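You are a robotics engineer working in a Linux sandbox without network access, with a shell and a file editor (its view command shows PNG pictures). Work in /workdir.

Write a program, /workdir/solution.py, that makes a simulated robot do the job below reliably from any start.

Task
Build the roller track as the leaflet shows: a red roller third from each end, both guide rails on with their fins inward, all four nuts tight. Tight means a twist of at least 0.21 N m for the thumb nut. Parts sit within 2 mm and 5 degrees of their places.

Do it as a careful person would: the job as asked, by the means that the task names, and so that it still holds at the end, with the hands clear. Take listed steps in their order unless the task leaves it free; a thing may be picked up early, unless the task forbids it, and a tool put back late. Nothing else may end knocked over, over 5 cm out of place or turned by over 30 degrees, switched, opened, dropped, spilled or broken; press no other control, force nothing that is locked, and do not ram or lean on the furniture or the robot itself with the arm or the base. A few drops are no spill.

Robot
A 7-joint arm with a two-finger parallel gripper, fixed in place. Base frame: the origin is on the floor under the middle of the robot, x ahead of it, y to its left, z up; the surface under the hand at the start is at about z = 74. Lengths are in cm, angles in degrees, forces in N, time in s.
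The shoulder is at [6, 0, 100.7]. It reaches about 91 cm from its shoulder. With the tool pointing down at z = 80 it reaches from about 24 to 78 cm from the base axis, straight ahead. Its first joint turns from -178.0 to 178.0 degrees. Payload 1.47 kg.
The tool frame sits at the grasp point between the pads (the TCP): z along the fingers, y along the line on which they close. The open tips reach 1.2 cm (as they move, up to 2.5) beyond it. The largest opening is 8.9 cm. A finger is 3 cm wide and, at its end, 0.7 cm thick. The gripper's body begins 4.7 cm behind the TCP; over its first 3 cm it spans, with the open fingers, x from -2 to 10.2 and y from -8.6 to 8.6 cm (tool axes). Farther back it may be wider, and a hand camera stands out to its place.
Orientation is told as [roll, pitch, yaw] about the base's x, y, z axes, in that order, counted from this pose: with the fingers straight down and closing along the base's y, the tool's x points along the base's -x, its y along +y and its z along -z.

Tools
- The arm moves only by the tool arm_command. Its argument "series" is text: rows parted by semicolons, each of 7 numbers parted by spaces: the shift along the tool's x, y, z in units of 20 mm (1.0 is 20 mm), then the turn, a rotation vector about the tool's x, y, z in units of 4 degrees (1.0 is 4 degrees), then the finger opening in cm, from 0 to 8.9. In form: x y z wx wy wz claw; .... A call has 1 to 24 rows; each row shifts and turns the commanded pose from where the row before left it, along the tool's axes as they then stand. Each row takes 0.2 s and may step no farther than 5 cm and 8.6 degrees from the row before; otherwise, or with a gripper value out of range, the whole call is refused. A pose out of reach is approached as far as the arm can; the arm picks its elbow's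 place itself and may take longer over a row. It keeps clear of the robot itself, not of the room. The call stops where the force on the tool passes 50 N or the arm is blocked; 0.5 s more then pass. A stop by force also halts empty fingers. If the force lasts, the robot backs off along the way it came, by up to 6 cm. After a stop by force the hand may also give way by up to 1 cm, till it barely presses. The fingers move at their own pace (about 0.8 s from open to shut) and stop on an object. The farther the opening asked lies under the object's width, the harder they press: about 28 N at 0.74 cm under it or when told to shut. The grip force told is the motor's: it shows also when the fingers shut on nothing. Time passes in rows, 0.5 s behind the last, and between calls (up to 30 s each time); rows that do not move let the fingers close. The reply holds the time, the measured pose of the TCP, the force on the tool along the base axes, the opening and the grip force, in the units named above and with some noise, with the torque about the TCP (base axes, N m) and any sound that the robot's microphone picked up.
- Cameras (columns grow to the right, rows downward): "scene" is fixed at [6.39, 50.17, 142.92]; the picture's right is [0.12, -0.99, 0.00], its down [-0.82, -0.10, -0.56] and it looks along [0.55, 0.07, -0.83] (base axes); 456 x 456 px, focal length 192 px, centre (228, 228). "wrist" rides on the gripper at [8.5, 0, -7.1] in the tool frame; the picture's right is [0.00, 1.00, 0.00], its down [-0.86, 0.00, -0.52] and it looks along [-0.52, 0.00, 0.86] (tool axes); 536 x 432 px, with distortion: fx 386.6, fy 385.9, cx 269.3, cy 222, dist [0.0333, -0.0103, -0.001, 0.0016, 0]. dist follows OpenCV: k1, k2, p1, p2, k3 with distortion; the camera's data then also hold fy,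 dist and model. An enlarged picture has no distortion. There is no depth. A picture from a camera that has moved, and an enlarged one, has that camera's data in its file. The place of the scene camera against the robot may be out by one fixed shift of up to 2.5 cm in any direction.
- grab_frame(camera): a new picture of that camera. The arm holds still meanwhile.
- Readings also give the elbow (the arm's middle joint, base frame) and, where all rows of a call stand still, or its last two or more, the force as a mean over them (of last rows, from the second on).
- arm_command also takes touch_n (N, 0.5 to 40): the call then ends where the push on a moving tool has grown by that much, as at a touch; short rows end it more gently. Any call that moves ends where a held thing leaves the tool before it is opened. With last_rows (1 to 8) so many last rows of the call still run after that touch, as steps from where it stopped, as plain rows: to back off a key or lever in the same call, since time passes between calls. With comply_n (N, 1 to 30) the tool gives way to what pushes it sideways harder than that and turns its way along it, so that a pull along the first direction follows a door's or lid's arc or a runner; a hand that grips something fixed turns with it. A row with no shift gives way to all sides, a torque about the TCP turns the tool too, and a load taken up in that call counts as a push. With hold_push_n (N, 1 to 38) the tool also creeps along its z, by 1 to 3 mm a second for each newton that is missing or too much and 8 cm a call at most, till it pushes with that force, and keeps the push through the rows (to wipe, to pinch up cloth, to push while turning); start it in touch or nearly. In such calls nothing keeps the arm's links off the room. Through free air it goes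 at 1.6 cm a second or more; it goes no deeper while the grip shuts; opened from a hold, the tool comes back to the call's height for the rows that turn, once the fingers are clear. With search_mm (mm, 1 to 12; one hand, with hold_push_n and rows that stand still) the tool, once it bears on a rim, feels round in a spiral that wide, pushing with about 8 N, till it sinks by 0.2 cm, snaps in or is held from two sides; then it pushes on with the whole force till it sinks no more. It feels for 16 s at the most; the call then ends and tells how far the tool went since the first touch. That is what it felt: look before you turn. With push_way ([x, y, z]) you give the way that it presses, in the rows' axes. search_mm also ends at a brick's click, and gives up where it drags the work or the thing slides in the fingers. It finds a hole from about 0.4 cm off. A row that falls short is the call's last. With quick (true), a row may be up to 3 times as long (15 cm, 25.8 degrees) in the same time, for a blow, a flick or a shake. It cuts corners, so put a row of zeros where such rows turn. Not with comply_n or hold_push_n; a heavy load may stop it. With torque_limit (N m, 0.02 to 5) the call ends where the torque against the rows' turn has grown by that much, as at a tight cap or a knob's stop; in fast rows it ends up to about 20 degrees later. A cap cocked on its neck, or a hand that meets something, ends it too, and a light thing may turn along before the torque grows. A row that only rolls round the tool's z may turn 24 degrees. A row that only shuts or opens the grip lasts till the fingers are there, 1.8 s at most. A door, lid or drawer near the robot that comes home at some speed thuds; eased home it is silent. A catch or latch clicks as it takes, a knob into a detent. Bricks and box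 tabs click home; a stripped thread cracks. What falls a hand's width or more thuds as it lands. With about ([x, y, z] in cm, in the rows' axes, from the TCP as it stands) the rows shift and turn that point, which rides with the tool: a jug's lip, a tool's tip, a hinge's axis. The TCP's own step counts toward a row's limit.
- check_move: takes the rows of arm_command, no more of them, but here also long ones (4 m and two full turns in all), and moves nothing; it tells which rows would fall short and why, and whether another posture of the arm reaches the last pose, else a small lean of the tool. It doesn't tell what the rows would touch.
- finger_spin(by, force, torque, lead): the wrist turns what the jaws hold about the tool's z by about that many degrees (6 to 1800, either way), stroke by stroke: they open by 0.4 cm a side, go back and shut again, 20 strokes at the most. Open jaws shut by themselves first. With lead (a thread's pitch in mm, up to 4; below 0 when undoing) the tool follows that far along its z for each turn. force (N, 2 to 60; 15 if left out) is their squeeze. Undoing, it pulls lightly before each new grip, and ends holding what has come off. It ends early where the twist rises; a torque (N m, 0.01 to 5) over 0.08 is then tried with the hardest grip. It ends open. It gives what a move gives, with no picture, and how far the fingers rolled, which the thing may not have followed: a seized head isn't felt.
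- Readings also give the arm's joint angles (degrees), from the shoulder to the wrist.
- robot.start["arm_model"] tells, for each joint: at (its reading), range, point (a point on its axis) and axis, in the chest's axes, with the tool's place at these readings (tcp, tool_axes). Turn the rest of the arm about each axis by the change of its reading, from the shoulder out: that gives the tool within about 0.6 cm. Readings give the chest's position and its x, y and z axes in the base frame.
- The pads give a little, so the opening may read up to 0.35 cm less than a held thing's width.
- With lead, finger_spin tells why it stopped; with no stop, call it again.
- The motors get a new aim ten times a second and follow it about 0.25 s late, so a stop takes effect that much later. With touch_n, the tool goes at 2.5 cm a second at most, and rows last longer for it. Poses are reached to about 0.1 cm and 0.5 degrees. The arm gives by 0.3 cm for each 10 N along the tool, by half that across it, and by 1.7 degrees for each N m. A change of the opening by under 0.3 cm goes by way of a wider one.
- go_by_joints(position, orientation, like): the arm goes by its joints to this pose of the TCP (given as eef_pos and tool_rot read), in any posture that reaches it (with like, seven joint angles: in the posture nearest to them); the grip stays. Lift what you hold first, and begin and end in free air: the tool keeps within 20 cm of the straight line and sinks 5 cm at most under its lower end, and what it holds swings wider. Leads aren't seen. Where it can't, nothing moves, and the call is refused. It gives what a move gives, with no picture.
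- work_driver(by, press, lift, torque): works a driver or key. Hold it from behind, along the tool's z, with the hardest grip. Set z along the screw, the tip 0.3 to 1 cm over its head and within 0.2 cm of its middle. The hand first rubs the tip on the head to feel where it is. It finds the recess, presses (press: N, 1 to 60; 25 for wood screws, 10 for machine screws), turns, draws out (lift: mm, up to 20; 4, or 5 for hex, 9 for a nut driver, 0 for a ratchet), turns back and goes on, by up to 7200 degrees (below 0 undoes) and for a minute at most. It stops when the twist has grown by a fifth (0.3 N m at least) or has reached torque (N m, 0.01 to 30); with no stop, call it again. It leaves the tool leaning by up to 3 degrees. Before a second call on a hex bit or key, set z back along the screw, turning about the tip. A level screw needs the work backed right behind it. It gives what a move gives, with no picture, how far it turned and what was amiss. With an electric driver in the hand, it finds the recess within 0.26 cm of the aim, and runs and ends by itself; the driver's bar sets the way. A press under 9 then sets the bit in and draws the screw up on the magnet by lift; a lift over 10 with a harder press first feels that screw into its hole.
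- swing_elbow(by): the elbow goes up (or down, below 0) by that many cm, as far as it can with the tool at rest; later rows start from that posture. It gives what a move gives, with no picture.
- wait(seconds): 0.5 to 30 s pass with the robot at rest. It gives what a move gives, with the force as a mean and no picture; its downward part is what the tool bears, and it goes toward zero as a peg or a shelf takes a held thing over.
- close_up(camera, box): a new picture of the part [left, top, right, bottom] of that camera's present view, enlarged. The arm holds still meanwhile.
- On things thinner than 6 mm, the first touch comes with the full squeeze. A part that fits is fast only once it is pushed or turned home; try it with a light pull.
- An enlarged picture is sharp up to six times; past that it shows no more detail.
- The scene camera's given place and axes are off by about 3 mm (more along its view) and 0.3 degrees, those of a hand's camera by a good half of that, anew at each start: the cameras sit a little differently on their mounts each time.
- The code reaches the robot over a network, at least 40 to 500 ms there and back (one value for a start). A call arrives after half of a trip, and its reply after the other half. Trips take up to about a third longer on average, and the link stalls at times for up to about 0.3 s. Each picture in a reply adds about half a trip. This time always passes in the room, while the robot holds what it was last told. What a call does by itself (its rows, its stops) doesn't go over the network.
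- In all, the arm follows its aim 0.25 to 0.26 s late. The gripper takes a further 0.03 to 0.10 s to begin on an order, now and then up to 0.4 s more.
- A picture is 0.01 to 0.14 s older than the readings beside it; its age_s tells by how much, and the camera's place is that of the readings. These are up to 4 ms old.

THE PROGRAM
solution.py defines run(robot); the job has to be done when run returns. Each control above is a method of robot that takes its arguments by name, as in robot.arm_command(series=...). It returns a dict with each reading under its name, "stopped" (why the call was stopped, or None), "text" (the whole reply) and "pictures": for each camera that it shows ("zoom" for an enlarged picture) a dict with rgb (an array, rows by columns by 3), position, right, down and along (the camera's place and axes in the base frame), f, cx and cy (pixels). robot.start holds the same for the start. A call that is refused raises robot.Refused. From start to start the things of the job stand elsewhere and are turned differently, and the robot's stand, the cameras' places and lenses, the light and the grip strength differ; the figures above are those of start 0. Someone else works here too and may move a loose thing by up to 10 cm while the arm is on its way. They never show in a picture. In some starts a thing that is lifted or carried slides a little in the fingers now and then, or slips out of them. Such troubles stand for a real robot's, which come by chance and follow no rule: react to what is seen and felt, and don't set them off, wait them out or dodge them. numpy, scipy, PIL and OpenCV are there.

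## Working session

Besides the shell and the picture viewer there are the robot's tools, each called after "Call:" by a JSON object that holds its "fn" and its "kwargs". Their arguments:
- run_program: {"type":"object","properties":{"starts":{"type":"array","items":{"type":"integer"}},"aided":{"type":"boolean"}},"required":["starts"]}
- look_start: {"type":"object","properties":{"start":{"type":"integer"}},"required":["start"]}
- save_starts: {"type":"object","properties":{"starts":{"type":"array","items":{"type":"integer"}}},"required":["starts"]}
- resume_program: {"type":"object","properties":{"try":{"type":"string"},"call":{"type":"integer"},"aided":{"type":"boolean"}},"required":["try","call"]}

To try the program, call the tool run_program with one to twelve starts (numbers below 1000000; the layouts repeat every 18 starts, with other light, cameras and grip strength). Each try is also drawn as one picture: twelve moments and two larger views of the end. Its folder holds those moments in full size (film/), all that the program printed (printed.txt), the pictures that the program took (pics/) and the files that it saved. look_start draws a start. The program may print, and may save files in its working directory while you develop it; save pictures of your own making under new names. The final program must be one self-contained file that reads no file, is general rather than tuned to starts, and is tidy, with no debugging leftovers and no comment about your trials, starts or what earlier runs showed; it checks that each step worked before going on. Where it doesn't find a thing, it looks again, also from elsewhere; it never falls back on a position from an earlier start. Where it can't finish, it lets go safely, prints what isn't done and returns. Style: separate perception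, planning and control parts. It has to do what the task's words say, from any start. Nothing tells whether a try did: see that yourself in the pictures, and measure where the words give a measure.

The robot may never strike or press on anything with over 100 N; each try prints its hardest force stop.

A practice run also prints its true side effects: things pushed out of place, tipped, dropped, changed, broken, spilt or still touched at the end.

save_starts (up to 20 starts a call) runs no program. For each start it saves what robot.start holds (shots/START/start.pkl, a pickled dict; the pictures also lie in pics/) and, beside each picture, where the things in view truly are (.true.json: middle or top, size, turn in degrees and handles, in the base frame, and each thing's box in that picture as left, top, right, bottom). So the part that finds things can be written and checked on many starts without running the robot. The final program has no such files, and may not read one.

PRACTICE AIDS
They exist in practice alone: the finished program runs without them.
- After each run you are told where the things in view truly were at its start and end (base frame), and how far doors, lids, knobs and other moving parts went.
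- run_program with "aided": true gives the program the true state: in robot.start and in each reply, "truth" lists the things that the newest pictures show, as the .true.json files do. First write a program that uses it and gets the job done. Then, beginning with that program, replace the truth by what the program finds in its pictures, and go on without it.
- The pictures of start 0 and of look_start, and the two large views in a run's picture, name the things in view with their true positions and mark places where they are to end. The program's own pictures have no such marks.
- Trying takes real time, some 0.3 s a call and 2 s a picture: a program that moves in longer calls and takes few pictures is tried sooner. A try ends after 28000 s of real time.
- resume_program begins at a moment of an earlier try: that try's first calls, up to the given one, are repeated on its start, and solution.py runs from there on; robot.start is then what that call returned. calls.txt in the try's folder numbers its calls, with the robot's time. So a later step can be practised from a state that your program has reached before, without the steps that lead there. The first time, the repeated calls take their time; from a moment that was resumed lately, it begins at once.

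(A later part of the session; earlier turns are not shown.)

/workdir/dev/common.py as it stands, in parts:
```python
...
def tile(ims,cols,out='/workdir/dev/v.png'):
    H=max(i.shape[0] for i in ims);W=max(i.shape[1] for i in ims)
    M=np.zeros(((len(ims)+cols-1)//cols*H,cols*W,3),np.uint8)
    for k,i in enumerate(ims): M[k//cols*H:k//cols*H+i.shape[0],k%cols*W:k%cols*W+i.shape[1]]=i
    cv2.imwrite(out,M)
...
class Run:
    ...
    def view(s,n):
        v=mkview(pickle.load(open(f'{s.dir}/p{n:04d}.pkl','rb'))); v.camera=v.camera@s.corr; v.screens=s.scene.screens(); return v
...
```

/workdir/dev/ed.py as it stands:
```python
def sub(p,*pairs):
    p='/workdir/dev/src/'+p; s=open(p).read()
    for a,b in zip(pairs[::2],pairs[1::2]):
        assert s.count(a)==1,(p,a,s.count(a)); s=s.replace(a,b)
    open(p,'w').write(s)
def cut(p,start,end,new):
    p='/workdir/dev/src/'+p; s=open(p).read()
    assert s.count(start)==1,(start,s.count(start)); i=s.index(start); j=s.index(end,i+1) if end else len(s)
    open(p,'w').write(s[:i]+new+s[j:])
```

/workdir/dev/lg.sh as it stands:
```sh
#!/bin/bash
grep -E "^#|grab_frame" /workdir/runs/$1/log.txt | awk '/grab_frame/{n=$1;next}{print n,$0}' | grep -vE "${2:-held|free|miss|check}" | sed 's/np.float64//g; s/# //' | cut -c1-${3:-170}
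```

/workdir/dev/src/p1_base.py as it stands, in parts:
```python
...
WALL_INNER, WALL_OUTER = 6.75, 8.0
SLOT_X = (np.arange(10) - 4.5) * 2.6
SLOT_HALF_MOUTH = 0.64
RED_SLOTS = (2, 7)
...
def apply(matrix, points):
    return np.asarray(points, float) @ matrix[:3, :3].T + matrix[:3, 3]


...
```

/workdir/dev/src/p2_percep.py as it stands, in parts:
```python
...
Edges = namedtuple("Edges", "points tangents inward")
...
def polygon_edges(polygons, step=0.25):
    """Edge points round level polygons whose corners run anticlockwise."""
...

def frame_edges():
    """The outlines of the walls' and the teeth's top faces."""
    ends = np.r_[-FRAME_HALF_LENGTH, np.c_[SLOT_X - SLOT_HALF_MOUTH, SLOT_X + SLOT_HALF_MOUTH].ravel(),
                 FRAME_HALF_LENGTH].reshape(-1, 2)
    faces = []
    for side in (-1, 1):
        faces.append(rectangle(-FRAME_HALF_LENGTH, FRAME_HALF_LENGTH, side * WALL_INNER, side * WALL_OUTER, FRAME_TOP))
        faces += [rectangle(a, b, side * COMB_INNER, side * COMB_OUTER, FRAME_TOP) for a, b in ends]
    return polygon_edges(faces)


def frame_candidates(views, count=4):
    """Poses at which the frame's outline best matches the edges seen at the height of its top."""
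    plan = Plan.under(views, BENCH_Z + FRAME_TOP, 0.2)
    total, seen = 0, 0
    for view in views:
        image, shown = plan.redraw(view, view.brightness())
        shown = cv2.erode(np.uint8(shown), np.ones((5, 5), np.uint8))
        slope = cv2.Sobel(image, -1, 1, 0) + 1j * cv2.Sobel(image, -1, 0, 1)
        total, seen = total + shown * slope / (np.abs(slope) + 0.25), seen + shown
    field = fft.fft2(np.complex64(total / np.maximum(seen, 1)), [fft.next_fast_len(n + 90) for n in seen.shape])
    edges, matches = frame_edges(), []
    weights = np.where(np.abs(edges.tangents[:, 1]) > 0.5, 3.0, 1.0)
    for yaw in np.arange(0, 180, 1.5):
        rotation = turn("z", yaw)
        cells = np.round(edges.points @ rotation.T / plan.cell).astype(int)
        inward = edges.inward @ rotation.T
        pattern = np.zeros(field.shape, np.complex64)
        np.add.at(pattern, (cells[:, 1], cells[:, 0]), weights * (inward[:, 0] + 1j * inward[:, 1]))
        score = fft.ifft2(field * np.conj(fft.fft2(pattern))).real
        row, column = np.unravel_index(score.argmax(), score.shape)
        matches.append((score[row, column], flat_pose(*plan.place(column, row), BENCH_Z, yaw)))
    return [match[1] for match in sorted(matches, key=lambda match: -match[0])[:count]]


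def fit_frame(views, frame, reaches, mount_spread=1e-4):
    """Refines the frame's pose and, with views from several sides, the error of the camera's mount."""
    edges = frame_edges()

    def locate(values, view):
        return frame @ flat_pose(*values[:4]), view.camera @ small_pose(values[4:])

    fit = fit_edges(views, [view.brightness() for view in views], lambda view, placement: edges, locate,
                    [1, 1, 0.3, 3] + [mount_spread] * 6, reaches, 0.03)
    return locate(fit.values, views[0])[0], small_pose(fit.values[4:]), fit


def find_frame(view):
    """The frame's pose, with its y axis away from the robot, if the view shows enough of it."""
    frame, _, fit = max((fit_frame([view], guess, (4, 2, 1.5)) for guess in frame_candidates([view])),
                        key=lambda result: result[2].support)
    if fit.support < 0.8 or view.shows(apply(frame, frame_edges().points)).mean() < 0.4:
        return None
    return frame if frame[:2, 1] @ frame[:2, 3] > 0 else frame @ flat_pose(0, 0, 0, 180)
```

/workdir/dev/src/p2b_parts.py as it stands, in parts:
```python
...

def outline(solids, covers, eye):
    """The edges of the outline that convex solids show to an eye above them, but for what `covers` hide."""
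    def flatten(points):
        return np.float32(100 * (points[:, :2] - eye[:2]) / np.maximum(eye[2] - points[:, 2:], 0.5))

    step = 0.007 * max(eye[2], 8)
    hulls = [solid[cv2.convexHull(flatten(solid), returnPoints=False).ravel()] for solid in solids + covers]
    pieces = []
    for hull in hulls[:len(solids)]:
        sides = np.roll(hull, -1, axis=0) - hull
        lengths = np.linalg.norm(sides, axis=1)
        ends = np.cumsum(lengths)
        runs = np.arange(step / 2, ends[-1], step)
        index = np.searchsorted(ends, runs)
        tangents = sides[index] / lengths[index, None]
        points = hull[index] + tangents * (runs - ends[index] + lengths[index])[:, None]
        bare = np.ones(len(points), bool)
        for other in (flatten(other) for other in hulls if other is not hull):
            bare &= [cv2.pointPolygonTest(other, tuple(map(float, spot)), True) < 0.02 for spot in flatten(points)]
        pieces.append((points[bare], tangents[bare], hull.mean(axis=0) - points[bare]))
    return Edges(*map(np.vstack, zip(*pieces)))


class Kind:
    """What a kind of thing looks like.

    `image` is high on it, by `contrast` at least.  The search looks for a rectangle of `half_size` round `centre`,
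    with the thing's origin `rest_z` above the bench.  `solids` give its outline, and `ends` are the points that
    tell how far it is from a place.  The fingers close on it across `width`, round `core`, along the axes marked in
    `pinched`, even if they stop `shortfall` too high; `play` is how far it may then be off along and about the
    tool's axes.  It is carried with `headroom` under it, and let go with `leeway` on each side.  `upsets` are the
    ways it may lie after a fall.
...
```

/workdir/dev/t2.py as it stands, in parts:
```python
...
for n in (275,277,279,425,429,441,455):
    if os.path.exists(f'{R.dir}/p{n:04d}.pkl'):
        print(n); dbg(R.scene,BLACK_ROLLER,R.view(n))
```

```bash
cd /workdir/runs; grep -h -B1 -A1 "hold_push_n': 6" */log.txt | grep -v "^#" | cut -c1-210 | head -60; echo; awk '/===== near guide rail 0/{f=1} f' 016_start0/log.txt | head -32 | cut -c1-190
```

```text
167 grab_frame {'camera': 'wrist'} 
168 arm_co 13 {'hold_push_n': 6} t 193.3 [53.7, 50.62, 76.92] [0.1, -0.1, -134.9] F [-1.7, -2.6, 6.9] T [-0.05, 0.05, 0.03] g 0.03 19.0 J [42, 61, 9, 57, -9, 63, 5]  
169 grab_frame {'camera': 'wrist'} 
--
234 arm_co 13 {'touch_n': 3} t 471.1 [51.49, 48.27, 76.94] [-10.2, -0.1, 133.9] F [1.2, 0.4, 0.3] T [0.0, -0.01, -0.01] g 0.0 18.8 J [51, 45, -6, 89, 6, 36, 90] stopped in row 13: the force on the tool changed 
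235 arm_co 8 {'hold_push_n': 6} t 473.6 [53.05, 49.74, 76.47] [-10.2, 0.0, 133.9] F [-2.0, -3.2, 5.1] T [-0.08, 0.05, -0.01] g 0.0 18.9 J [51, 49, -5, 81, 6, 39, 90]  
236 arm_co 6  t 475.6 [52.9, 49.77, 84.19] [-10.1, -0.1, 133.9] F [0.1, 0.9, -0.3] T [0.01, -0.02, -0.02] g 0.0 18.9 J [51, 42, -6, 80, 5, 48, 90]  
--
249 arm_co 13 {'touch_n': 3} t 513.4 [51.65, 48.27, 76.79] [-10.0, 0.1, 133.9] F [0.4, 0.6, 0.9] T [-0.01, -0.02, -0.01] g 0.0 18.2 J [50, 45, -3, 88, 3, 37, 91] stopped in row 13: the force on the tool changed
250 arm_co 8 {'hold_push_n': 6} t 515.8 [53.08, 49.67, 76.47] [-10.0, 0.0, 133.9] F [-1.2, -2.3, 3.7] T [-0.04, 0.05, 0.03] g 0.0 17.9 J [49, 49, -3, 81, 3, 39, 91]  
251 arm_co 6  t 517.9 [53.18, 49.75, 84.48] [-10.1, 0.1, 133.9] F [0.4, -0.3, -0.1] T [0.04, -0.03, -0.02] g 0.0 18.3 J [50, 42, -4, 80, 3, 48, 91]  
--
279 arm_co 13 {'touch_n': 3} t 592.9 [51.47, 48.24, 76.88] [-10.0, 0.0, 134.3] F [0.4, -0.7, 0.2] T [-0.02, 0.0, 0.0] g 0.02 18.9 J [48, 45, -2, 89, 1, 37, 92] stopped in row 13: the force on the tool changed b
280 arm_co 8 {'hold_push_n': 6} t 595.4 [53.05, 49.76, 76.47] [-10.1, 0.0, 134.3] F [-1.3, -1.9, 5.8] T [-0.04, 0.01, -0.01] g 0.02 18.3 J [48, 49, -2, 81, 1, 39, 92]  
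281 arm_co 6  t 597.4 [53.2, 49.74, 84.31] [-10.0, 0.0, 134.3] F [-0.9, 0.1, -0.4] T [0.01, 0.01, -0.04] g 0.02 18.7 J [48, 42, -2, 80, 1, 48, 92]  
--
297 arm_co 13 {'touch_n': 3} t 641.9 [51.57, 48.18, 76.82] [-9.8, 0.0, 134.8] F [0.1, 0.2, 0.7] T [-0.02, 0.0, 0.0] g 0.0 19.8 J [46, 45, 2, 88, -2, 37, 93] stopped in row 13: the force on the tool changed by a
298 arm_co 12 {'hold_push_n': 6} t 645.1 [53.74, 50.37, 76.48] [-9.7, 0.0, 134.8] F [-2.2, -1.7, 5.3] T [-0.09, 0.06, 0.04] g 0.0 20.1 J [46, 51, 1, 77, -2, 42, 93]  
299 arm_co 6  t 647.2 [53.73, 50.42, 84.23] [-9.8, 0.1, 134.8] F [0.0, 0.0, -0.2] T [0.02, -0.01, 0.01] g 0.0 20.2 J [46, 44, 1, 76, -2, 50, 93]  
--
313 arm_co 13 {'touch_n': 3} t 686.0 [51.53, 48.12, 76.9] [-10.1, 0.2, 134.6] F [0.2, 0.7, 1.4] T [0.0, -0.01, 0.01] g 0.01 20.4 J [46, 45, 1, 89, -2, 36, 94] stopped in row 13: the force on the tool changed by
314 arm_co 13 {'hold_push_n': 6} t 689.4 [53.75, 50.34, 76.46] [-10.1, 0.1, 134.6] F [-2.0, -1.8, 4.7] T [-0.01, 0.07, 0.02] g 0.01 20.7 J [46, 51, 1, 78, -2, 41, 93]  
315 arm_co 6  t 691.4 [53.69, 50.31, 84.32] [-10.1, 0.2, 134.6] F [0.7, -0.4, -0.4] T [0.04, 0.02, 0.0] g 0.01 20.7 J [46, 44, 1, 77, -2, 49, 93]  
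--
329 arm_co 13 {'touch_n': 3} t 730.5 [51.46, 48.12, 76.93] [-10.1, 0.1, 134.6] F [0.5, 0.3, 0.4] T [-0.04, -0.04, -0.02] g 0.0 17.7 J [46, 44, 1, 89, -2, 36, 93] stopped in row 13: the force on the tool changed
330 arm_co 12 {'hold_push_n': 6} t 733.8 [53.66, 50.28, 76.45] [-10.0, 0.0, 134.6] F [-1.9, -1.6, 5.1] T [-0.06, 0.05, 0.02] g 0.0 17.8 J [46, 51, 1, 78, -2, 41, 93]  
331 arm_co 6  t 735.8 [53.72, 50.32, 84.31] [-10.0, 0.0, 134.6] F [0.2, -0.1, -0.6] T [0.03, -0.03, 0.02] g 0.0 17.8 J [46, 44, 1, 77, -1, 49, 93]  
--
345 arm_co 13 {'touch_n': 3} t 774.6 [51.39, 48.16, 76.96] [-10.1, 0.1, 134.5] F [0.2, -0.5, 0.1] T [0.02, 0.02, -0.01] g 0.01 19.3 J [47, 44, -1, 89, 0, 36, 92] stopped in row 13: the force on the tool changed
346 arm_co 13 {'hold_push_n': 6} t 778.0 [53.62, 50.33, 76.46] [-10.1, 0.0, 134.5] F [-2.9, -2.5, 4.9] T [-0.01, 0.04, 0.01] g 0.01 19.1 J [47, 51, -1, 78, 0, 41, 92]  
347 arm_co 6  t 780.2 [53.67, 50.49, 84.28] [-10.1, 0.1, 134.5] F [-0.4, -0.5, -0.2] T [0.05, -0.02, 0.0] g 0.01 19.7 J [47, 44, -1, 76, 0, 49, 92]  
--
356 arm_co 13 {'touch_n': 3} t 805.5 [51.36, 48.1, 76.96] [-9.9, 0.0, 134.6] F [-0.4, 0.1, -0.1] T [-0.03, -0.01, -0.05] g 0.01 20.5 J [47, 44, 0, 89, -1, 36, 93] stopped in row 13: the force on the tool change
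357 arm_co 12 {'hold_push_n': 6} t 808.7 [53.55, 50.29, 76.46] [-9.9, 0.0, 134.7] F [-1.9, -1.4, 4.9] T [-0.06, 0.08, 0.01] g 0.01 20.1 J [47, 51, 0, 78, -1, 41, 92]  
358 arm_co 6  t 810.8 [53.49, 50.39, 84.42] [-9.9, 0.1, 134.7] F [0.2, -0.6, -0.6] T [0.02, 0.0, -0.02] g 0.01 20.1 J [47, 44, 0, 77, -1, 50, 92]  
--
371 arm_co 13 {'touch_n': 3} t 847.9 [51.62, 48.11, 76.85] [-10.0, 0.1, 134.8] F [0.3, 1.0, 0.8] T [0.04, 0.0, -0.02] g 0.0 19.6 J [46, 45, 0, 89, -1, 36, 93] stopped in row 13: the force on the tool changed by
372 arm_co 13 {'hold_push_n': 6} t 851.4 [53.87, 50.3, 76.46] [-10.0, 0.1, 134.9] F [-2.1, -2.0, 4.1] T [-0.01, 0.05, 0.0] g 0.0 20.2 J [46, 51, 0, 78, -1, 41, 92]  
373 arm_co 6  t 853.5 [53.74, 50.43, 84.55] [-10.1, 0.2, 134.8] F [0.4, -0.7, -0.2] T [-0.01, 0.01, -0.01] g 0.0 19.7 J [47, 44, 0, 76, -1, 50, 92]  
--
386 arm_co 13 {'touch_n': 3} t 890.4 [51.49, 48.1, 76.91] [-10.1, -0.2, 134.3] F [-0.1, 0.5, 0.9] T [0.03, 0.02, -0.01] g 0.01 20.3 J [46, 44, 1, 89, -1, 36, 93] stopped in row 13: the force on the tool changed
387 arm_co 12 {'hold_push_n': 6} t 893.6 [53.62, 50.18, 76.46] [-10.0, -0.1, 134.3] F [-2.7, -1.9, 6.3] T [-0.11, 0.0, -0.07] g 0.01 20.5 J [46, 51, 0, 79, -1, 41, 93]  
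388 arm_co 6  t 895.6 [53.51, 50.05, 84.35] [-10.2, -0.3, 134.3] F [0.1, -0.3, 0.2] T [0.01, -0.02, -0.01] g 0.01 20.4 J [46, 43, 0, 78, 0, 49, 92]  
--
410 arm_co 13 {'touch_n': 3} t 954.0 [51.57, 48.04, 76.88] [-10.1, 0.0, 134.7] F [0.4, 0.6, 1.2] T [-0.01, 0.0, 0.02] g 0.0 18.8 J [45, 45, 2, 89, -3, 36, 94] stopped in row 13: the force on the tool changed by
411 arm_co 13 {'hold_push_n': 6} t 957.4 [53.75, 50.19, 76.47] [-10.0, 0.0, 134.8] F [-2.4, -1.3, 5.5] T [-0.05, 0.08, -0.02] g 0.0 18.9 J [45, 51, 2, 78, -3, 41, 94]  
412 arm_co 6  t 959.4 [53.9, 50.21, 84.23] [-10.0, 0.0, 134.7] F [-0.2, -0.3, -0.7] T [0.04, 0.0, 0.01] g 0.0 18.7 J [45, 44, 2, 76, -3, 49, 93]  
--
429 arm_co 13 {'touch_n': 3} t 1003.2 [51.1, 47.96, 76.91] [0.0, 0.0, -45.4] F [-0.6, 0.8, 0.3] T [0.04, 0.0, 0.0] g 0.0 19.8 J [27, 55, 30, 74, -29, 58, -73] stopped in row 12: the force on the tool changed by
430 arm_co 12 {'hold_push_n': 6} t 1006.5 [53.31, 50.06, 76.92] [0.1, 0.0, -45.4] F [-1.4, -2.4, 7.6] T [-0.09, 0.07, -0.01] g 0.0 19.4 J [31, 62, 29, 60, -29, 64, -76]  
431 arm_co 6  t 1008.6 [53.34, 49.99, 84.12] [0.0, 0.0, -45.3] F [0.1, -0.1, -0.1] T [-0.02, -0.02, -0.04] g 0.0 19.4 J [31, 57, 30, 58, -27, 72, -77]  
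--
230 arm_co 13 {'touch_n': 3} t 413.6 [51.13, 35.16, 76.88] [-9.9, 0.0, 131.4] F [-0.9, 0.7, 1.2] T [-0.01, -0.01, 0.0] g 0.0 20.5 J [31, 31, 7, 114, -6, 26, 90] stopped in row 13: the force on the tool changed 
231 arm_co 5 {'hold_push_n': 6} t 415.2 [51.95, 35.84, 76.46] [-9.9, 0.0, 131.4] F [-2.3, -2.5, 6.6] T [-0.04, 0.09, 0.02] g 0.0 20.8 J [32, 33, 6, 111, -6, 26, 90]  
232 arm_co 6  t 417.0 [51.86, 35.9, 84.22] [-9.9, 0.1, 131.4] F [0.2, -0.4, 0.1] T [-0.02, -0.04, -0.01] g 0.0 21.2 J [31, 24, 8, 110, -4, 36, 89]  
--
240 arm_co 13 {'touch_n': 3} t 439.9 [50.92, 35.14, 76.96] [-9.8, 0.0, 131.7] F [0.9, 0.3, 0.0] T [0.01, -0.01, 0.02] g 0.0 18.9 J [36, 30, 2, 115, -1, 26, 87] stopped in row 12: the force on the tool changed b
241 arm_co 5 {'hold_push_n': 6} t 441.5 [51.81, 35.93, 76.46] [-9.9, 0.0, 131.7] F [-2.5, -2.1, 5.2] T [-0.05, 0.09, 0.01] g 0.0 18.6 J [36, 32, 2, 112, -1, 26, 87]  
242 arm_co 6  t 443.5 [51.81, 35.93, 84.14] [-9.9, 0.0, 131.7] F [-0.6, 0.5, -0.4] T [-0.03, -0.02, -0.01] g 0.0 18.7 J [36, 24, 3, 111, -1, 36, 87]  
--

# ===== near guide rail 0
203 arm_co 10  t 386.5 [49.97, 52.43, 100.63] [-0.3, 22.3, -130.3] F [-1.1, 0.0, 0.1] T [0.01, 0.01, -0.01] g 8.87 0.1 J [60, 26, -13, 85, 8, 48, -5]  {'mean force': [0.17, 0.34, -0.09]}
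204 grab_frame {'camera': 'wrist'} 
# hint [49.716, 51.675, 74.005] 0.889 [([49.6, 51.6, 74.0], 0.98), ([46.3, 47.7, 74.0], 0.91)]
205 arm_co 16  t 393.0 [44.27, 57.86, 84.64] [0.1, 0.3, -41.9] F [-0.2, -0.6, -0.1] T [0.02, 0.0, -0.01] g 8.87 0.1 J [54, 54, 5, 56, -4, 70, -80]  {'mean force': [-0.15, -0.04, 0.01]}
206 grab_frame {'camera': 'wrist'} 
# refit [49.58, 51.64, 74.341] tilt 1.649 dev 0.427
# grasp [44.383, 57.8, 77.205] tw 81.432 lean 0.0 1.9 0.409 None
207 arm_co 5  t 395.8 [44.23, 57.96, 84.66] [0.2, 0.3, -42.0] F [0.3, 0.2, 0.6] T [-0.02, 0.0, 0.0] g 1.86 0.1 J [54, 54, 5, 55, -4, 70, -80]  {'mean force': [-0.11, 0.37, 0.05]}
208 arm_co 4  t 397.4 [44.13, 58.02, 79.39] [0.1, 0.3, -42.0] F [0.6, -0.4, 0.5] T [-0.01, -0.03, -0.02] g 1.86 0.0 J [54, 58, 5, 58, -5, 64, -79]  
209 arm_co 2  t 398.4 [44.29, 57.82, 79.31] [0.1, 0.3, -42.0] F [-0.6, 0.9, 0.8] T [0.04, -0.03, 0.01] g 1.86 0.0 J [54, 58, 5, 59, -5, 64, -80]  
210 arm_co 6 {'touch_n': 4} t 400.4 [44.33, 57.85, 77.11] [0.1, 0.3, -42.0] F [0.2, -0.7, 0.6] T [-0.03, -0.03, 0.01] g 1.86 0.1 J [55, 59, 3, 59, -2, 62, -81]  
211 arm_co 1  t 401.6 [44.33, 57.84, 77.1] [0.1, 0.3, -42.0] F [-0.2, 0.1, -0.3] T [-0.02, 0.05, -0.03] g 0.73 27.7 J [55, 59, 3, 59, -2, 62, -81]  {'mean force': [0.17, 0.29, 0.06]}
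212 arm_co 22  t 406.8 [28.36, 40.13, 84.13] [0.1, 0.3, -45.0] F [-0.1, -0.3, -1.4] T [0.08, 0.07, -0.03] g 0.68 28.0 J [54, 8, 6, 129, -1, 42, -74]  {'mean force': [-0.09, 0.14, -1.83]}
213 grab_frame {'camera': 'wrist'} 
# held rail [-8.118, -1.044, 3.053] was [-8.083, -1.1, 3.053] sup 1.0
#    free [-8.101, -1.027, 3.076] rot [0.001, 0.777, -0.012] sup 1.0 dev 0.221
214 arm_co 2  t 408.7 [28.32, 40.17, 82.65] [0.2, 0.5, -45.0] F [0.0, -1.1, -1.5] T [0.12, 0.11, -0.03] g 0.68 27.7 J [54, 10, 7, 130, -1, 40, -74]  
215 arm_co 2  t 409.8 [28.53, 40.21, 82.55] [0.2, 0.5, -45.0] F [-0.1, 0.2, -1.8] T [0.11, 0.07, -0.01] g 0.68 27.8 J [54, 11, 6, 130, -1, 39, -74]  
216 arm_co 2  t 410.9 [28.65, 40.21, 82.6] [-0.1, 0.4, -45.0] F [0.1, 0.3, -1.7] T [0.1, 0.12, 0.04] g 0.68 28.1 J [54, 11, 6, 129, -1, 40, -74]  
# miss [[-14.503, 0.05, 1.913], [14.497, 0.04, 1.862]]
217 arm_co 15 {'touch_n': 4} t 414.8 [28.63, 40.23, 80.71] [-0.1, 0.3, -45.0] F [-1.1, -1.2, 0.3] T [-0.21, -0.16, 0.02] g 0.68 28.2 J [54, 13, 6, 130, -2, 37, -73] stopped in row 15: the fo
# height 0.012 [[-14.526, 0.05, 0.012], [14.475, 1.54, 0.009]]
218 arm_co 1  t 415.9 [28.63, 40.23, 80.72] [-0.1, 0.3, -45.0] F [0.9, 0.0, -0.1] T [0.02, -0.01, -0.02] g 1.57 0.1 J [54, 13, 6, 130, -2, 37, -73]  {'mean force': [-0.08, -0.12, -0.06]}
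219 arm_co 4  t 417.4 [28.61, 40.24, 86.59] [-0.1, 0.3, -45.0] F [-0.1, -0.1, 0.0] T [0.0, -0.01, -0.03] g 1.57 0.0 J [53, 6, 7, 127, -1, 46, -74]  
220 arm_co 1  t 419.1 [28.62, 40.24, 86.56] [-0.1, 0.3, -45.0] F [0.0, -0.2, -0.5] T [0.03, -0.05, 0.02] g 8.89 0.0 J [53, 6, 7, 127, -1, 46, -74]  {'mean force': [-0.2, -0.03, 0.13]}
221 grab_frame {'camera': 'wrist'} 
# check near guide rail sup 0.99 off [0.027, 0.114, 0.497] True
# ===== far guide rail 0
222 arm_co 15  t 423.1 [46.27, 47.96, 100.27] [-0.2, 22.0, -130.1] F [0.2, 0.2, 0.7] T [-0.03, 0.02, 0.03] g 8.89 0.1 J [52, 14, -2, 102, 1, 43, -1]  {'mean force': [0.17, 0.08, 0.05]}
223 grab_frame {'camera': 'wrist'} 
# hint [46.256, 47.669, 74.005] 0.908 [([46.3, 47.6, 74.0], 0.99)]
```

```bash
cd /workdir/dev; ./lg.sh 018_start7 'held|free|miss|height' 200 | head -50; ./lg.sh 018_start12 'held|free|miss|height' 200 | head -30
```

```text
16 frame [49.25, 35.215, 74.012] -45.039 [0.144, -0.09, 0.059, -0.076, 0.077, 0.175, -0.0, 0.065, 0.041, 0.087] 0.962
22 leaflet None [('rail', [54.7, 44.1, 74.0], 0.49), ('rail', [63.1, 43.8, 74.0], 0.85), ('red roller', [29.6, 43.4, 75.6], 1.0), ('black roller', [25.9, 48.8, 75.6], 1.0), ('black roller', [27.8, 46.
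22 ===== near guide rail 0
24 hint [63.074, 43.768, 74.012] 0.849 [([63.0, 43.7, 74.0], 0.99)]
26 refit [63.02, 43.73, 74.176] tilt 1.199 dev 0.238
26 grasp [58.416, 50.342, 77.364] tw 87.086 lean 6.0 2.1 1.468 None
26 DROP rail 9 14 lean 0 [1.548, 2.259, 6.83]
26 SETBACK the part slipped out of the fingers
26 ===== near guide rail 1
37 hint [51.069, 35.486, 74.012] 0.891 [([54.7, 44.1, 74.0], 0.99)]
39 hint [54.695, 44.131, 74.012] 0.994 [([50.8, 35.2, 74.0], 0.77), ([54.0, 45.1, 75.5], 0.68)]
39 refit [54.198, 44.909, 75.929] tilt 1.455 dev 2.287
44 refit [54.554, 44.338, 74.946] tilt 0.466 dev 1.039
44 drag [55.005, 44.76, 77.898] [1.452, 1.375, 0.0]
50 hint [50.807, 35.248, 74.012] 0.767 [([50.9, 35.4, 74.7], 0.73), ([54.7, 44.1, 74.0], 0.99)]
52 refit [51.151, 35.324, 74.525] tilt 0.191 dev 0.519
57 refit [51.164, 35.285, 74.536] tilt 1.912 dev 0.527
57 grasp [57.639, 30.436, 77.739] tw -75.918 lean 1.912 1.9 0.356 None
57 DROP rail 4 7 lean 0 [0.746, -2.176, 5.593]
57 SETBACK the part slipped out of the fingers
57 ===== near guide rail 2
69 hint [45.373, 31.112, 74.012] 1.0 [([48.2, 32.1, 74.0], 0.89), ([55.9, 42.6, 74.5], 0.87)]
71 hint [48.234, 32.126, 74.012] 0.894 [([47.8, 32.5, 74.0], 0.89)]
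73 refit [48.069, 32.388, 74.629] tilt 1.27 dev 0.708
78 refit [48.078, 32.367, 74.592] tilt 1.501 dev 0.609
78 grasp [54.624, 27.628, 77.809] tw -73.923 lean 1.501 1.9 0.337 None
78 SETBACK the fingers did not close on the part
78 ===== near guide rail 3
89 hint [50.252, 34.539, 74.012] 0.887 [([49.8, 34.8, 74.0], 0.89), ([54.7, 44.1, 74.0], 0.99)]
91 refit [50.028, 34.683, 74.651] tilt 1.406 dev 0.716
96 refit [50.008, 34.672, 74.571] tilt 1.794 dev 0.606
96 grasp [56.561, 29.947, 77.802] tw -74.97 lean 1.794 1.9 0.347 None
96 DROP rail 3 6 lean 0 [0.618, -1.79, 5.541]
96 SETBACK the part slipped out of the fingers
96 ===== near guide rail 4
110 hint [45.382, 31.199, 74.012] 1.0 [([47.5, 32.3, 74.0], 0.89)]
112 hint [47.488, 32.26, 74.012] 0.894 [([47.4, 32.2, 74.0], 0.89)]
114 refit [47.354, 32.484, 74.635] tilt 0.902 dev 0.672
120 refit [47.367, 32.5, 74.676] tilt 0.415 dev 0.668
120 grasp [42.904, 39.235, 77.866] tw 84.772 lean 0.415 1.9 0.444 None
138 check near guide rail 2 sup 0.975 off [0.02, 0.045, 0.324] True
138 ===== far guide rail 0
140 hint [54.684, 44.075, 74.012] 0.988 [([54.6, 44.1, 74.0], 0.9)]
140 refit [54.735, 44.022, 74.165] tilt 4.285 dev 0.353
145 refit [54.701, 44.055, 74.202] tilt 2.544 dev 0.289
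145 drag [55.101, 44.467, 76.962] [1.451, 1.376, 0.0]
151 hint [54.651, 44.041, 74.012] 0.899 [([54.7, 44.0, 74.2], 0.88)]
151 refit [54.731, 44.028, 74.208] tilt 4.126 dev 0.328
151 drag [55.087, 44.467, 76.962] [1.45, 1.378, 0.0]
159 hint [56.087, 45.418, 74.012] 0.883 [([56.1, 45.4, 74.0], 0.99)]
19 frame [45.827, 31.63, 73.982] -44.956 [0.104, -0.05, 0.229, -0.013, 0.129, -0.184, -0.202, -0.224, 0.008, 0.027] 0.957
25 leaflet [56.866, 59.619, 73.982] [('black roller', [31.3, 17.9, 75.6], 0.61), ('rail', [53.8, 38.9, 74.0], 0.92), ('rail', [53.0, 50.1, 74.0], 0.93), ('red roller', [29.2, 43.1, 75.6], 1.0), ('blac
25 ===== near guide rail 0
29 hint [53.049, 50.118, 73.982] 0.928 [([53.0, 50.1, 74.0], 1.0), ([53.7, 38.8, 74.0], 0.84)]
31 refit [53.01, 50.07, 74.211] tilt 1.909 dev 0.303
31 grasp [59.354, 45.098, 77.182] tw -86.126 lean 0.0 1.9 0.458 None
31 DROP rail 8 16 lean 0 [-4.656, 7.161, 6.826]
31 SETBACK the part slipped out of the fingers
31 ===== near guide rail 1
43 hint [53.696, 38.795, 73.982] 0.838 [([53.7, 38.9, 74.0], 1.0)]
45 refit [53.711, 38.92, 74.29] tilt 1.721 dev 0.415
50 refit [53.699, 38.917, 74.221] tilt 1.966 dev 0.358
50 grasp [59.423, 33.276, 77.662] tw -73.431 lean 16.097 1.8 5.183 None
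50 DROP rail 34 41 lean 0 [1.265, -8.111, 5.646]
50 SETBACK the part slipped out of the fingers
50 ===== near guide rail 2
65 hint [40.934, 25.144, 73.982] 1.0 [([40.8, 25.0, 77.6], 0.85)]
67 refit [40.857, 25.029, 77.868] tilt 1.236 dev 4.075
72 refit [40.788, 25.009, 77.613] tilt 0.541 dev 3.633
72 grasp [41.146, 33.225, 81.257] tw 57.486 lean 18.541 2.4 4.142 None
72 DROP rail 10 13 lean 0 [0.633, -7.826, 8.933]
72 SETBACK the part slipped out of the fingers
72 ===== near guide rail 3
83 hint [40.673, 26.15, 73.982] 1.0 [([41.0, 27.7, 77.9], 0.79)]
85 hint [41.017, 27.729, 77.902] 0.792 [([39.8, 26.5, 77.9], 1.0)]
87 hint [39.802, 26.475, 77.908] 1.0 [([39.8, 26.4, 77.9], 1.0)]
89 refit [39.891, 26.615, 78.333] tilt 9.097 dev 5.143
94 refit [39.806, 26.659, 77.594] tilt 0.92 dev 3.634
94 grasp [44.159, 33.463, 80.801] tw 24.335 lean 0.92 1.9 0.037 None
112 check near guide rail 2 sup 0.877 off [0.052, 0.084, 0.28] True
```

```bash
cd /workdir/dev; sed -n '/^78 /,/^89 /p' ../runs/018_start7/log.txt | cut -c1-200; cat > t7.py <<'E'
from common import *
R=Run('018_start7')
ims=[]
for n in (71,73,76,78,89,91):
    import os
    if not os.path.exists(f'{R.dir}/p{n:04d}.pkl'): print('no',n); continue
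    v=R.view(n); im=np.uint8(v.rgb[:,:,::-1]).copy(); cv2.putText(im,str(n),(5,22),0,0.7,(0,0,255),2); ims.append(im)
tile(ims,3)
E
python3 t7.py; ls ../runs/018_start7/p00[6-9]*
```

```text
78 grab_frame {'camera': 'wrist'} 
# refit [48.078, 32.367, 74.592] tilt 1.501 dev 0.609
# grasp [54.624, 27.628, 77.809] tw -73.923 lean 1.501 1.9 0.337 None
79 arm_co 24  t 231.7 [54.52, 27.59, 84.5] [1.7, -0.1, 135.7] F [-0.5, -0.8, 0.2] T [-0.02, 0.0, -0.02] g 1.88 0.1 J [46, 27, -19, 103, 10, 53, 68]  {'mean force': [0.04, 0.0, -0.1]}
80 arm_co 1  t 232.6 [54.51, 27.59, 84.52] [1.6, -0.1, 135.7] F [-0.1, -1.4, -0.3] T [0.01, 0.01, 0.01] g 1.88 0.1 J [46, 27, -19, 103, 10, 53, 68]  {'mean force': [0.48, 0.32, 0.2]}
81 arm_co 4  t 234.0 [54.51, 27.6, 79.73] [1.7, -0.1, 135.7] F [-0.4, -0.3, 0.1] T [-0.03, 0.0, 0.03] g 1.88 0.1 J [45, 31, -17, 105, 12, 47, 66]  
82 arm_co 5 {'touch_n': 4} t 235.6 [54.43, 27.64, 77.86] [1.7, -0.1, 135.7] F [0.2, -0.4, 0.5] T [0.01, -0.04, 0.0] g 1.88 0.0 J [45, 33, -16, 105, 12, 45, 66]  
83 arm_co 1  t 236.8 [54.49, 27.56, 77.88] [1.7, -0.1, 135.7] F [-0.1, 0.1, 0.1] T [0.02, -0.04, 0.0] g 0.0 22.2 J [45, 33, -16, 105, 12, 45, 66]  {'mean force': [0.18, 0.09, -0.04]}
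# SETBACK the fingers did not close on the part
84 arm_co 1  t 237.8 [54.49, 27.56, 77.89] [1.6, -0.1, 135.7] F [-1.0, -1.5, -0.4] T [0.01, -0.02, 0.05] g 0.57 0.2 J [45, 33, -16, 105, 12, 45, 66]  {'mean force': [-0.04, 0.1, 0.1]}
85 arm_co 5  t 239.4 [54.46, 27.68, 84.41] [1.7, -0.1, 135.7] F [0.0, -0.2, 0.4] T [-0.02, 0.01, 0.0] g 0.57 0.1 J [46, 27, -18, 103, 10, 53, 68]  
# ===== near guide rail 3
86 arm_co 15  t 243.9 [44.56, 30.57, 103.89] [0.1, 22.0, -141.9] F [0.7, -0.2, 0.1] T [-0.05, 0.03, 0.02] g 8.88 0.0 J [52, -14, -12, 127, -5, 45, 4]  {'mean force': [-0.13, -0.12, 0.01]}
87 grab_frame {'camera': 'wrist'} 
88 arm_co 7  t 255.0 [50.64, 35.06, 100.26] [0.1, 22.0, -141.9] F [0.9, 1.0, 0.7] T [0.04, -0.02, 0.0] g 8.88 0.1 J [51, 3, -13, 116, 1, 40, -1]  {'mean force': [0.59, 0.14, 0.04]}
89 grab_frame {'camera': 'wrist'} 
no 76
../runs/018_start7/p0067.pkl
../runs/018_start7/p0069.pkl
../runs/018_start7/p0071.pkl
../runs/018_start7/p0073.pkl
../runs/018_start7/p0075.pkl
../runs/018_start7/p0078.pkl
../runs/018_start7/p0087.pkl
../runs/018_start7/p0089.pkl
../runs/018_start7/p0091.pkl
../runs/018_start7/p0093.pkl
../runs/018_start7/p0096.pkl
```

View /workdir/dev/v.png

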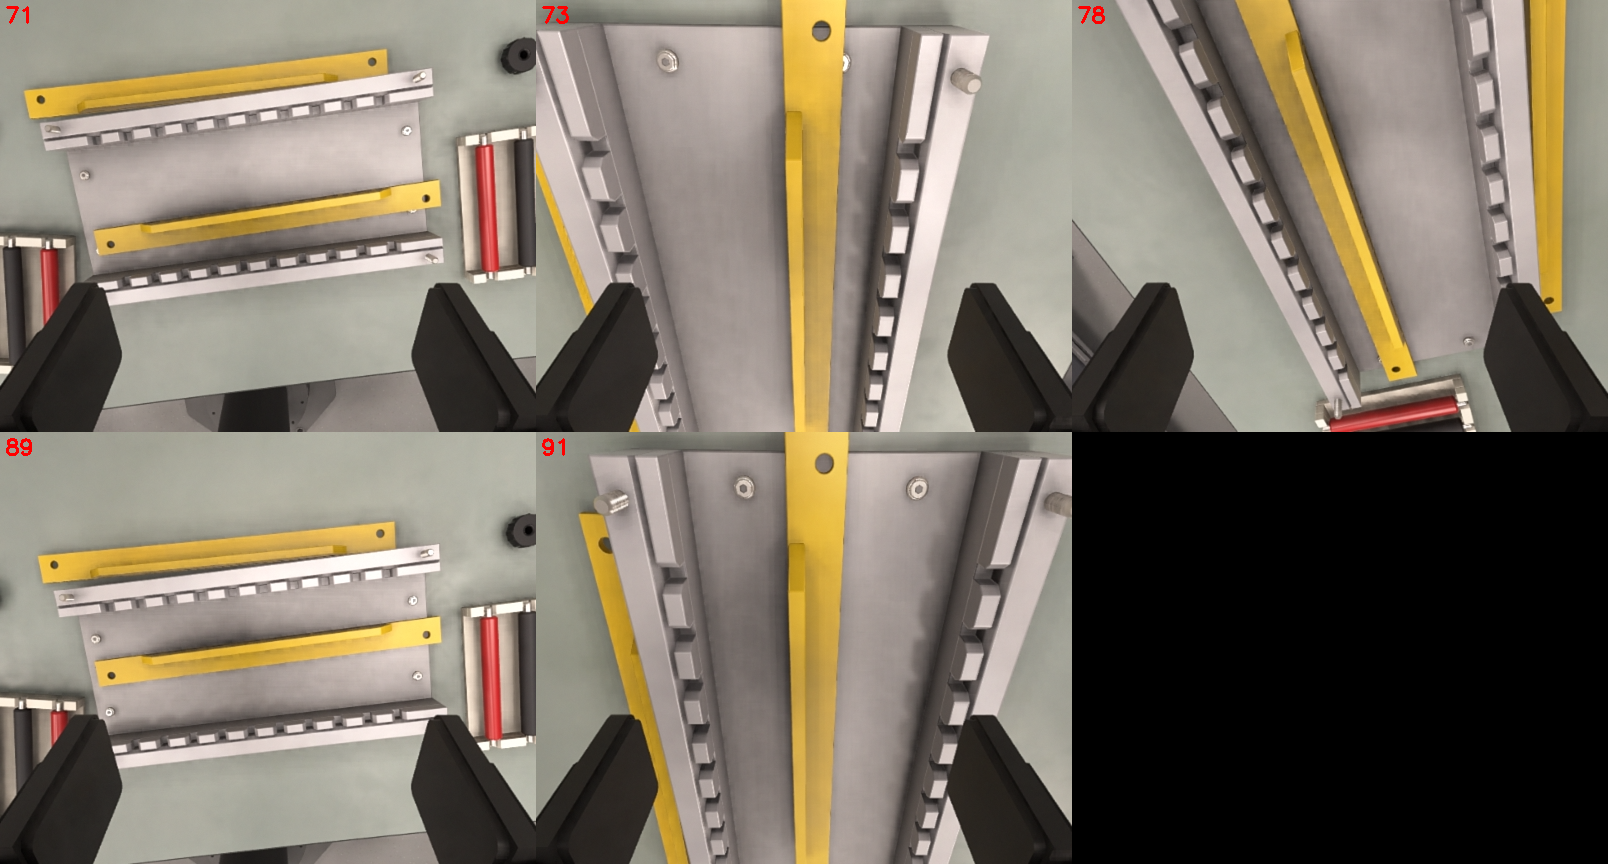

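```bash
cd /workdir/dev; cat > e1.py <<'E'
exec(open('ed.py').read())
sub('p1_base.py',
'''SLOT_X = (np.arange(10) - 4.5) * 2.6
''','''SLOT_PITCH = 2.6
SLOT_X = (np.arange(10) - 4.5) * SLOT_PITCH
''')
sub('p2_percep.py',
'''def frame_edges():
    """The outlines of the walls' and the teeth's top faces."""
''','''def frame_tops():
    """The walls' and the teeth's top faces."""
''',
'''    return polygon_edges(faces)


def frame_candidates''','''    return faces


FRAME_EDGES = polygon_edges(frame_tops())


def frame_candidates''',
'''    edges, matches = frame_edges(), []
''','''    edges, matches = FRAME_EDGES, []
''',
'''    edges = frame_edges()

    def locate''','''    def locate''',
'lambda view, placement: edges, locate','lambda view, placement: FRAME_EDGES, locate',
'apply(frame, frame_edges().points)','apply(frame, FRAME_EDGES.points)')

cut('p2b_parts.py','def outline(','class Kind:','''def outline(solids, covers, eye):
    """The edges of the outline that convex solids show to the eye, but for what `covers` hide."""
    facing = Rotation.align_vectors([(0, 0, 1)], [eye])[0].as_matrix()
    distance = np.linalg.norm(eye)

    def flatten(points):
        points = points @ facing.T
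        return np.float32(100 * points[:, :2] / np.maximum(distance - points[:, 2:], 0.5))

    step = 0.006 * max(distance, 9)
    hulls = [solid[cv2.convexHull(flatten(solid), returnPoints=False).ravel()] for solid in solids + covers]
    pieces = []
    for hull in hulls[:len(solids)]:
        sides = np.roll(hull, -1, axis=0) - hull
        lengths = np.linalg.norm(sides, axis=1)
        ends = np.cumsum(lengths)
        runs = np.arange(step / 2, ends[-1], step)
        index = np.searchsorted(ends, runs)
        tangents = sides[index] / lengths[index, None]
        points = hull[index] + tangents * (runs - ends[index] + lengths[index])[:, None]
        bare = np.ones(len(points), bool)
        for other in (flatten(other) for other in hulls if other is not hull):
            bare &= [cv2.pointPolygonTest(other, tuple(map(float, spot)), True) < 0.02 for spot in flatten(points)]
        pieces.append((points[bare], tangents[bare], hull.mean(axis=0) - points[bare]))
    return Edges(*map(np.vstack, zip(*pieces)))


''')
E
sed -n 1,30p src/p2b_parts.py | grep -n "flatten" | head -3; python3 - <<'E'
import numpy as np
# a held rail: eye in rail axes
print(np.array([8+8.5,1.1,0.7+2.5+7.1]))
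E
```

```text
7:    def flatten(points):
11:    hulls = [solid[cv2.convexHull(flatten(solid), returnPoints=False).ravel()] for solid in solids + covers]
22:        for other in (flatten(other) for other in hulls if other is not hull):
[16.5  1.1 10.3]
```

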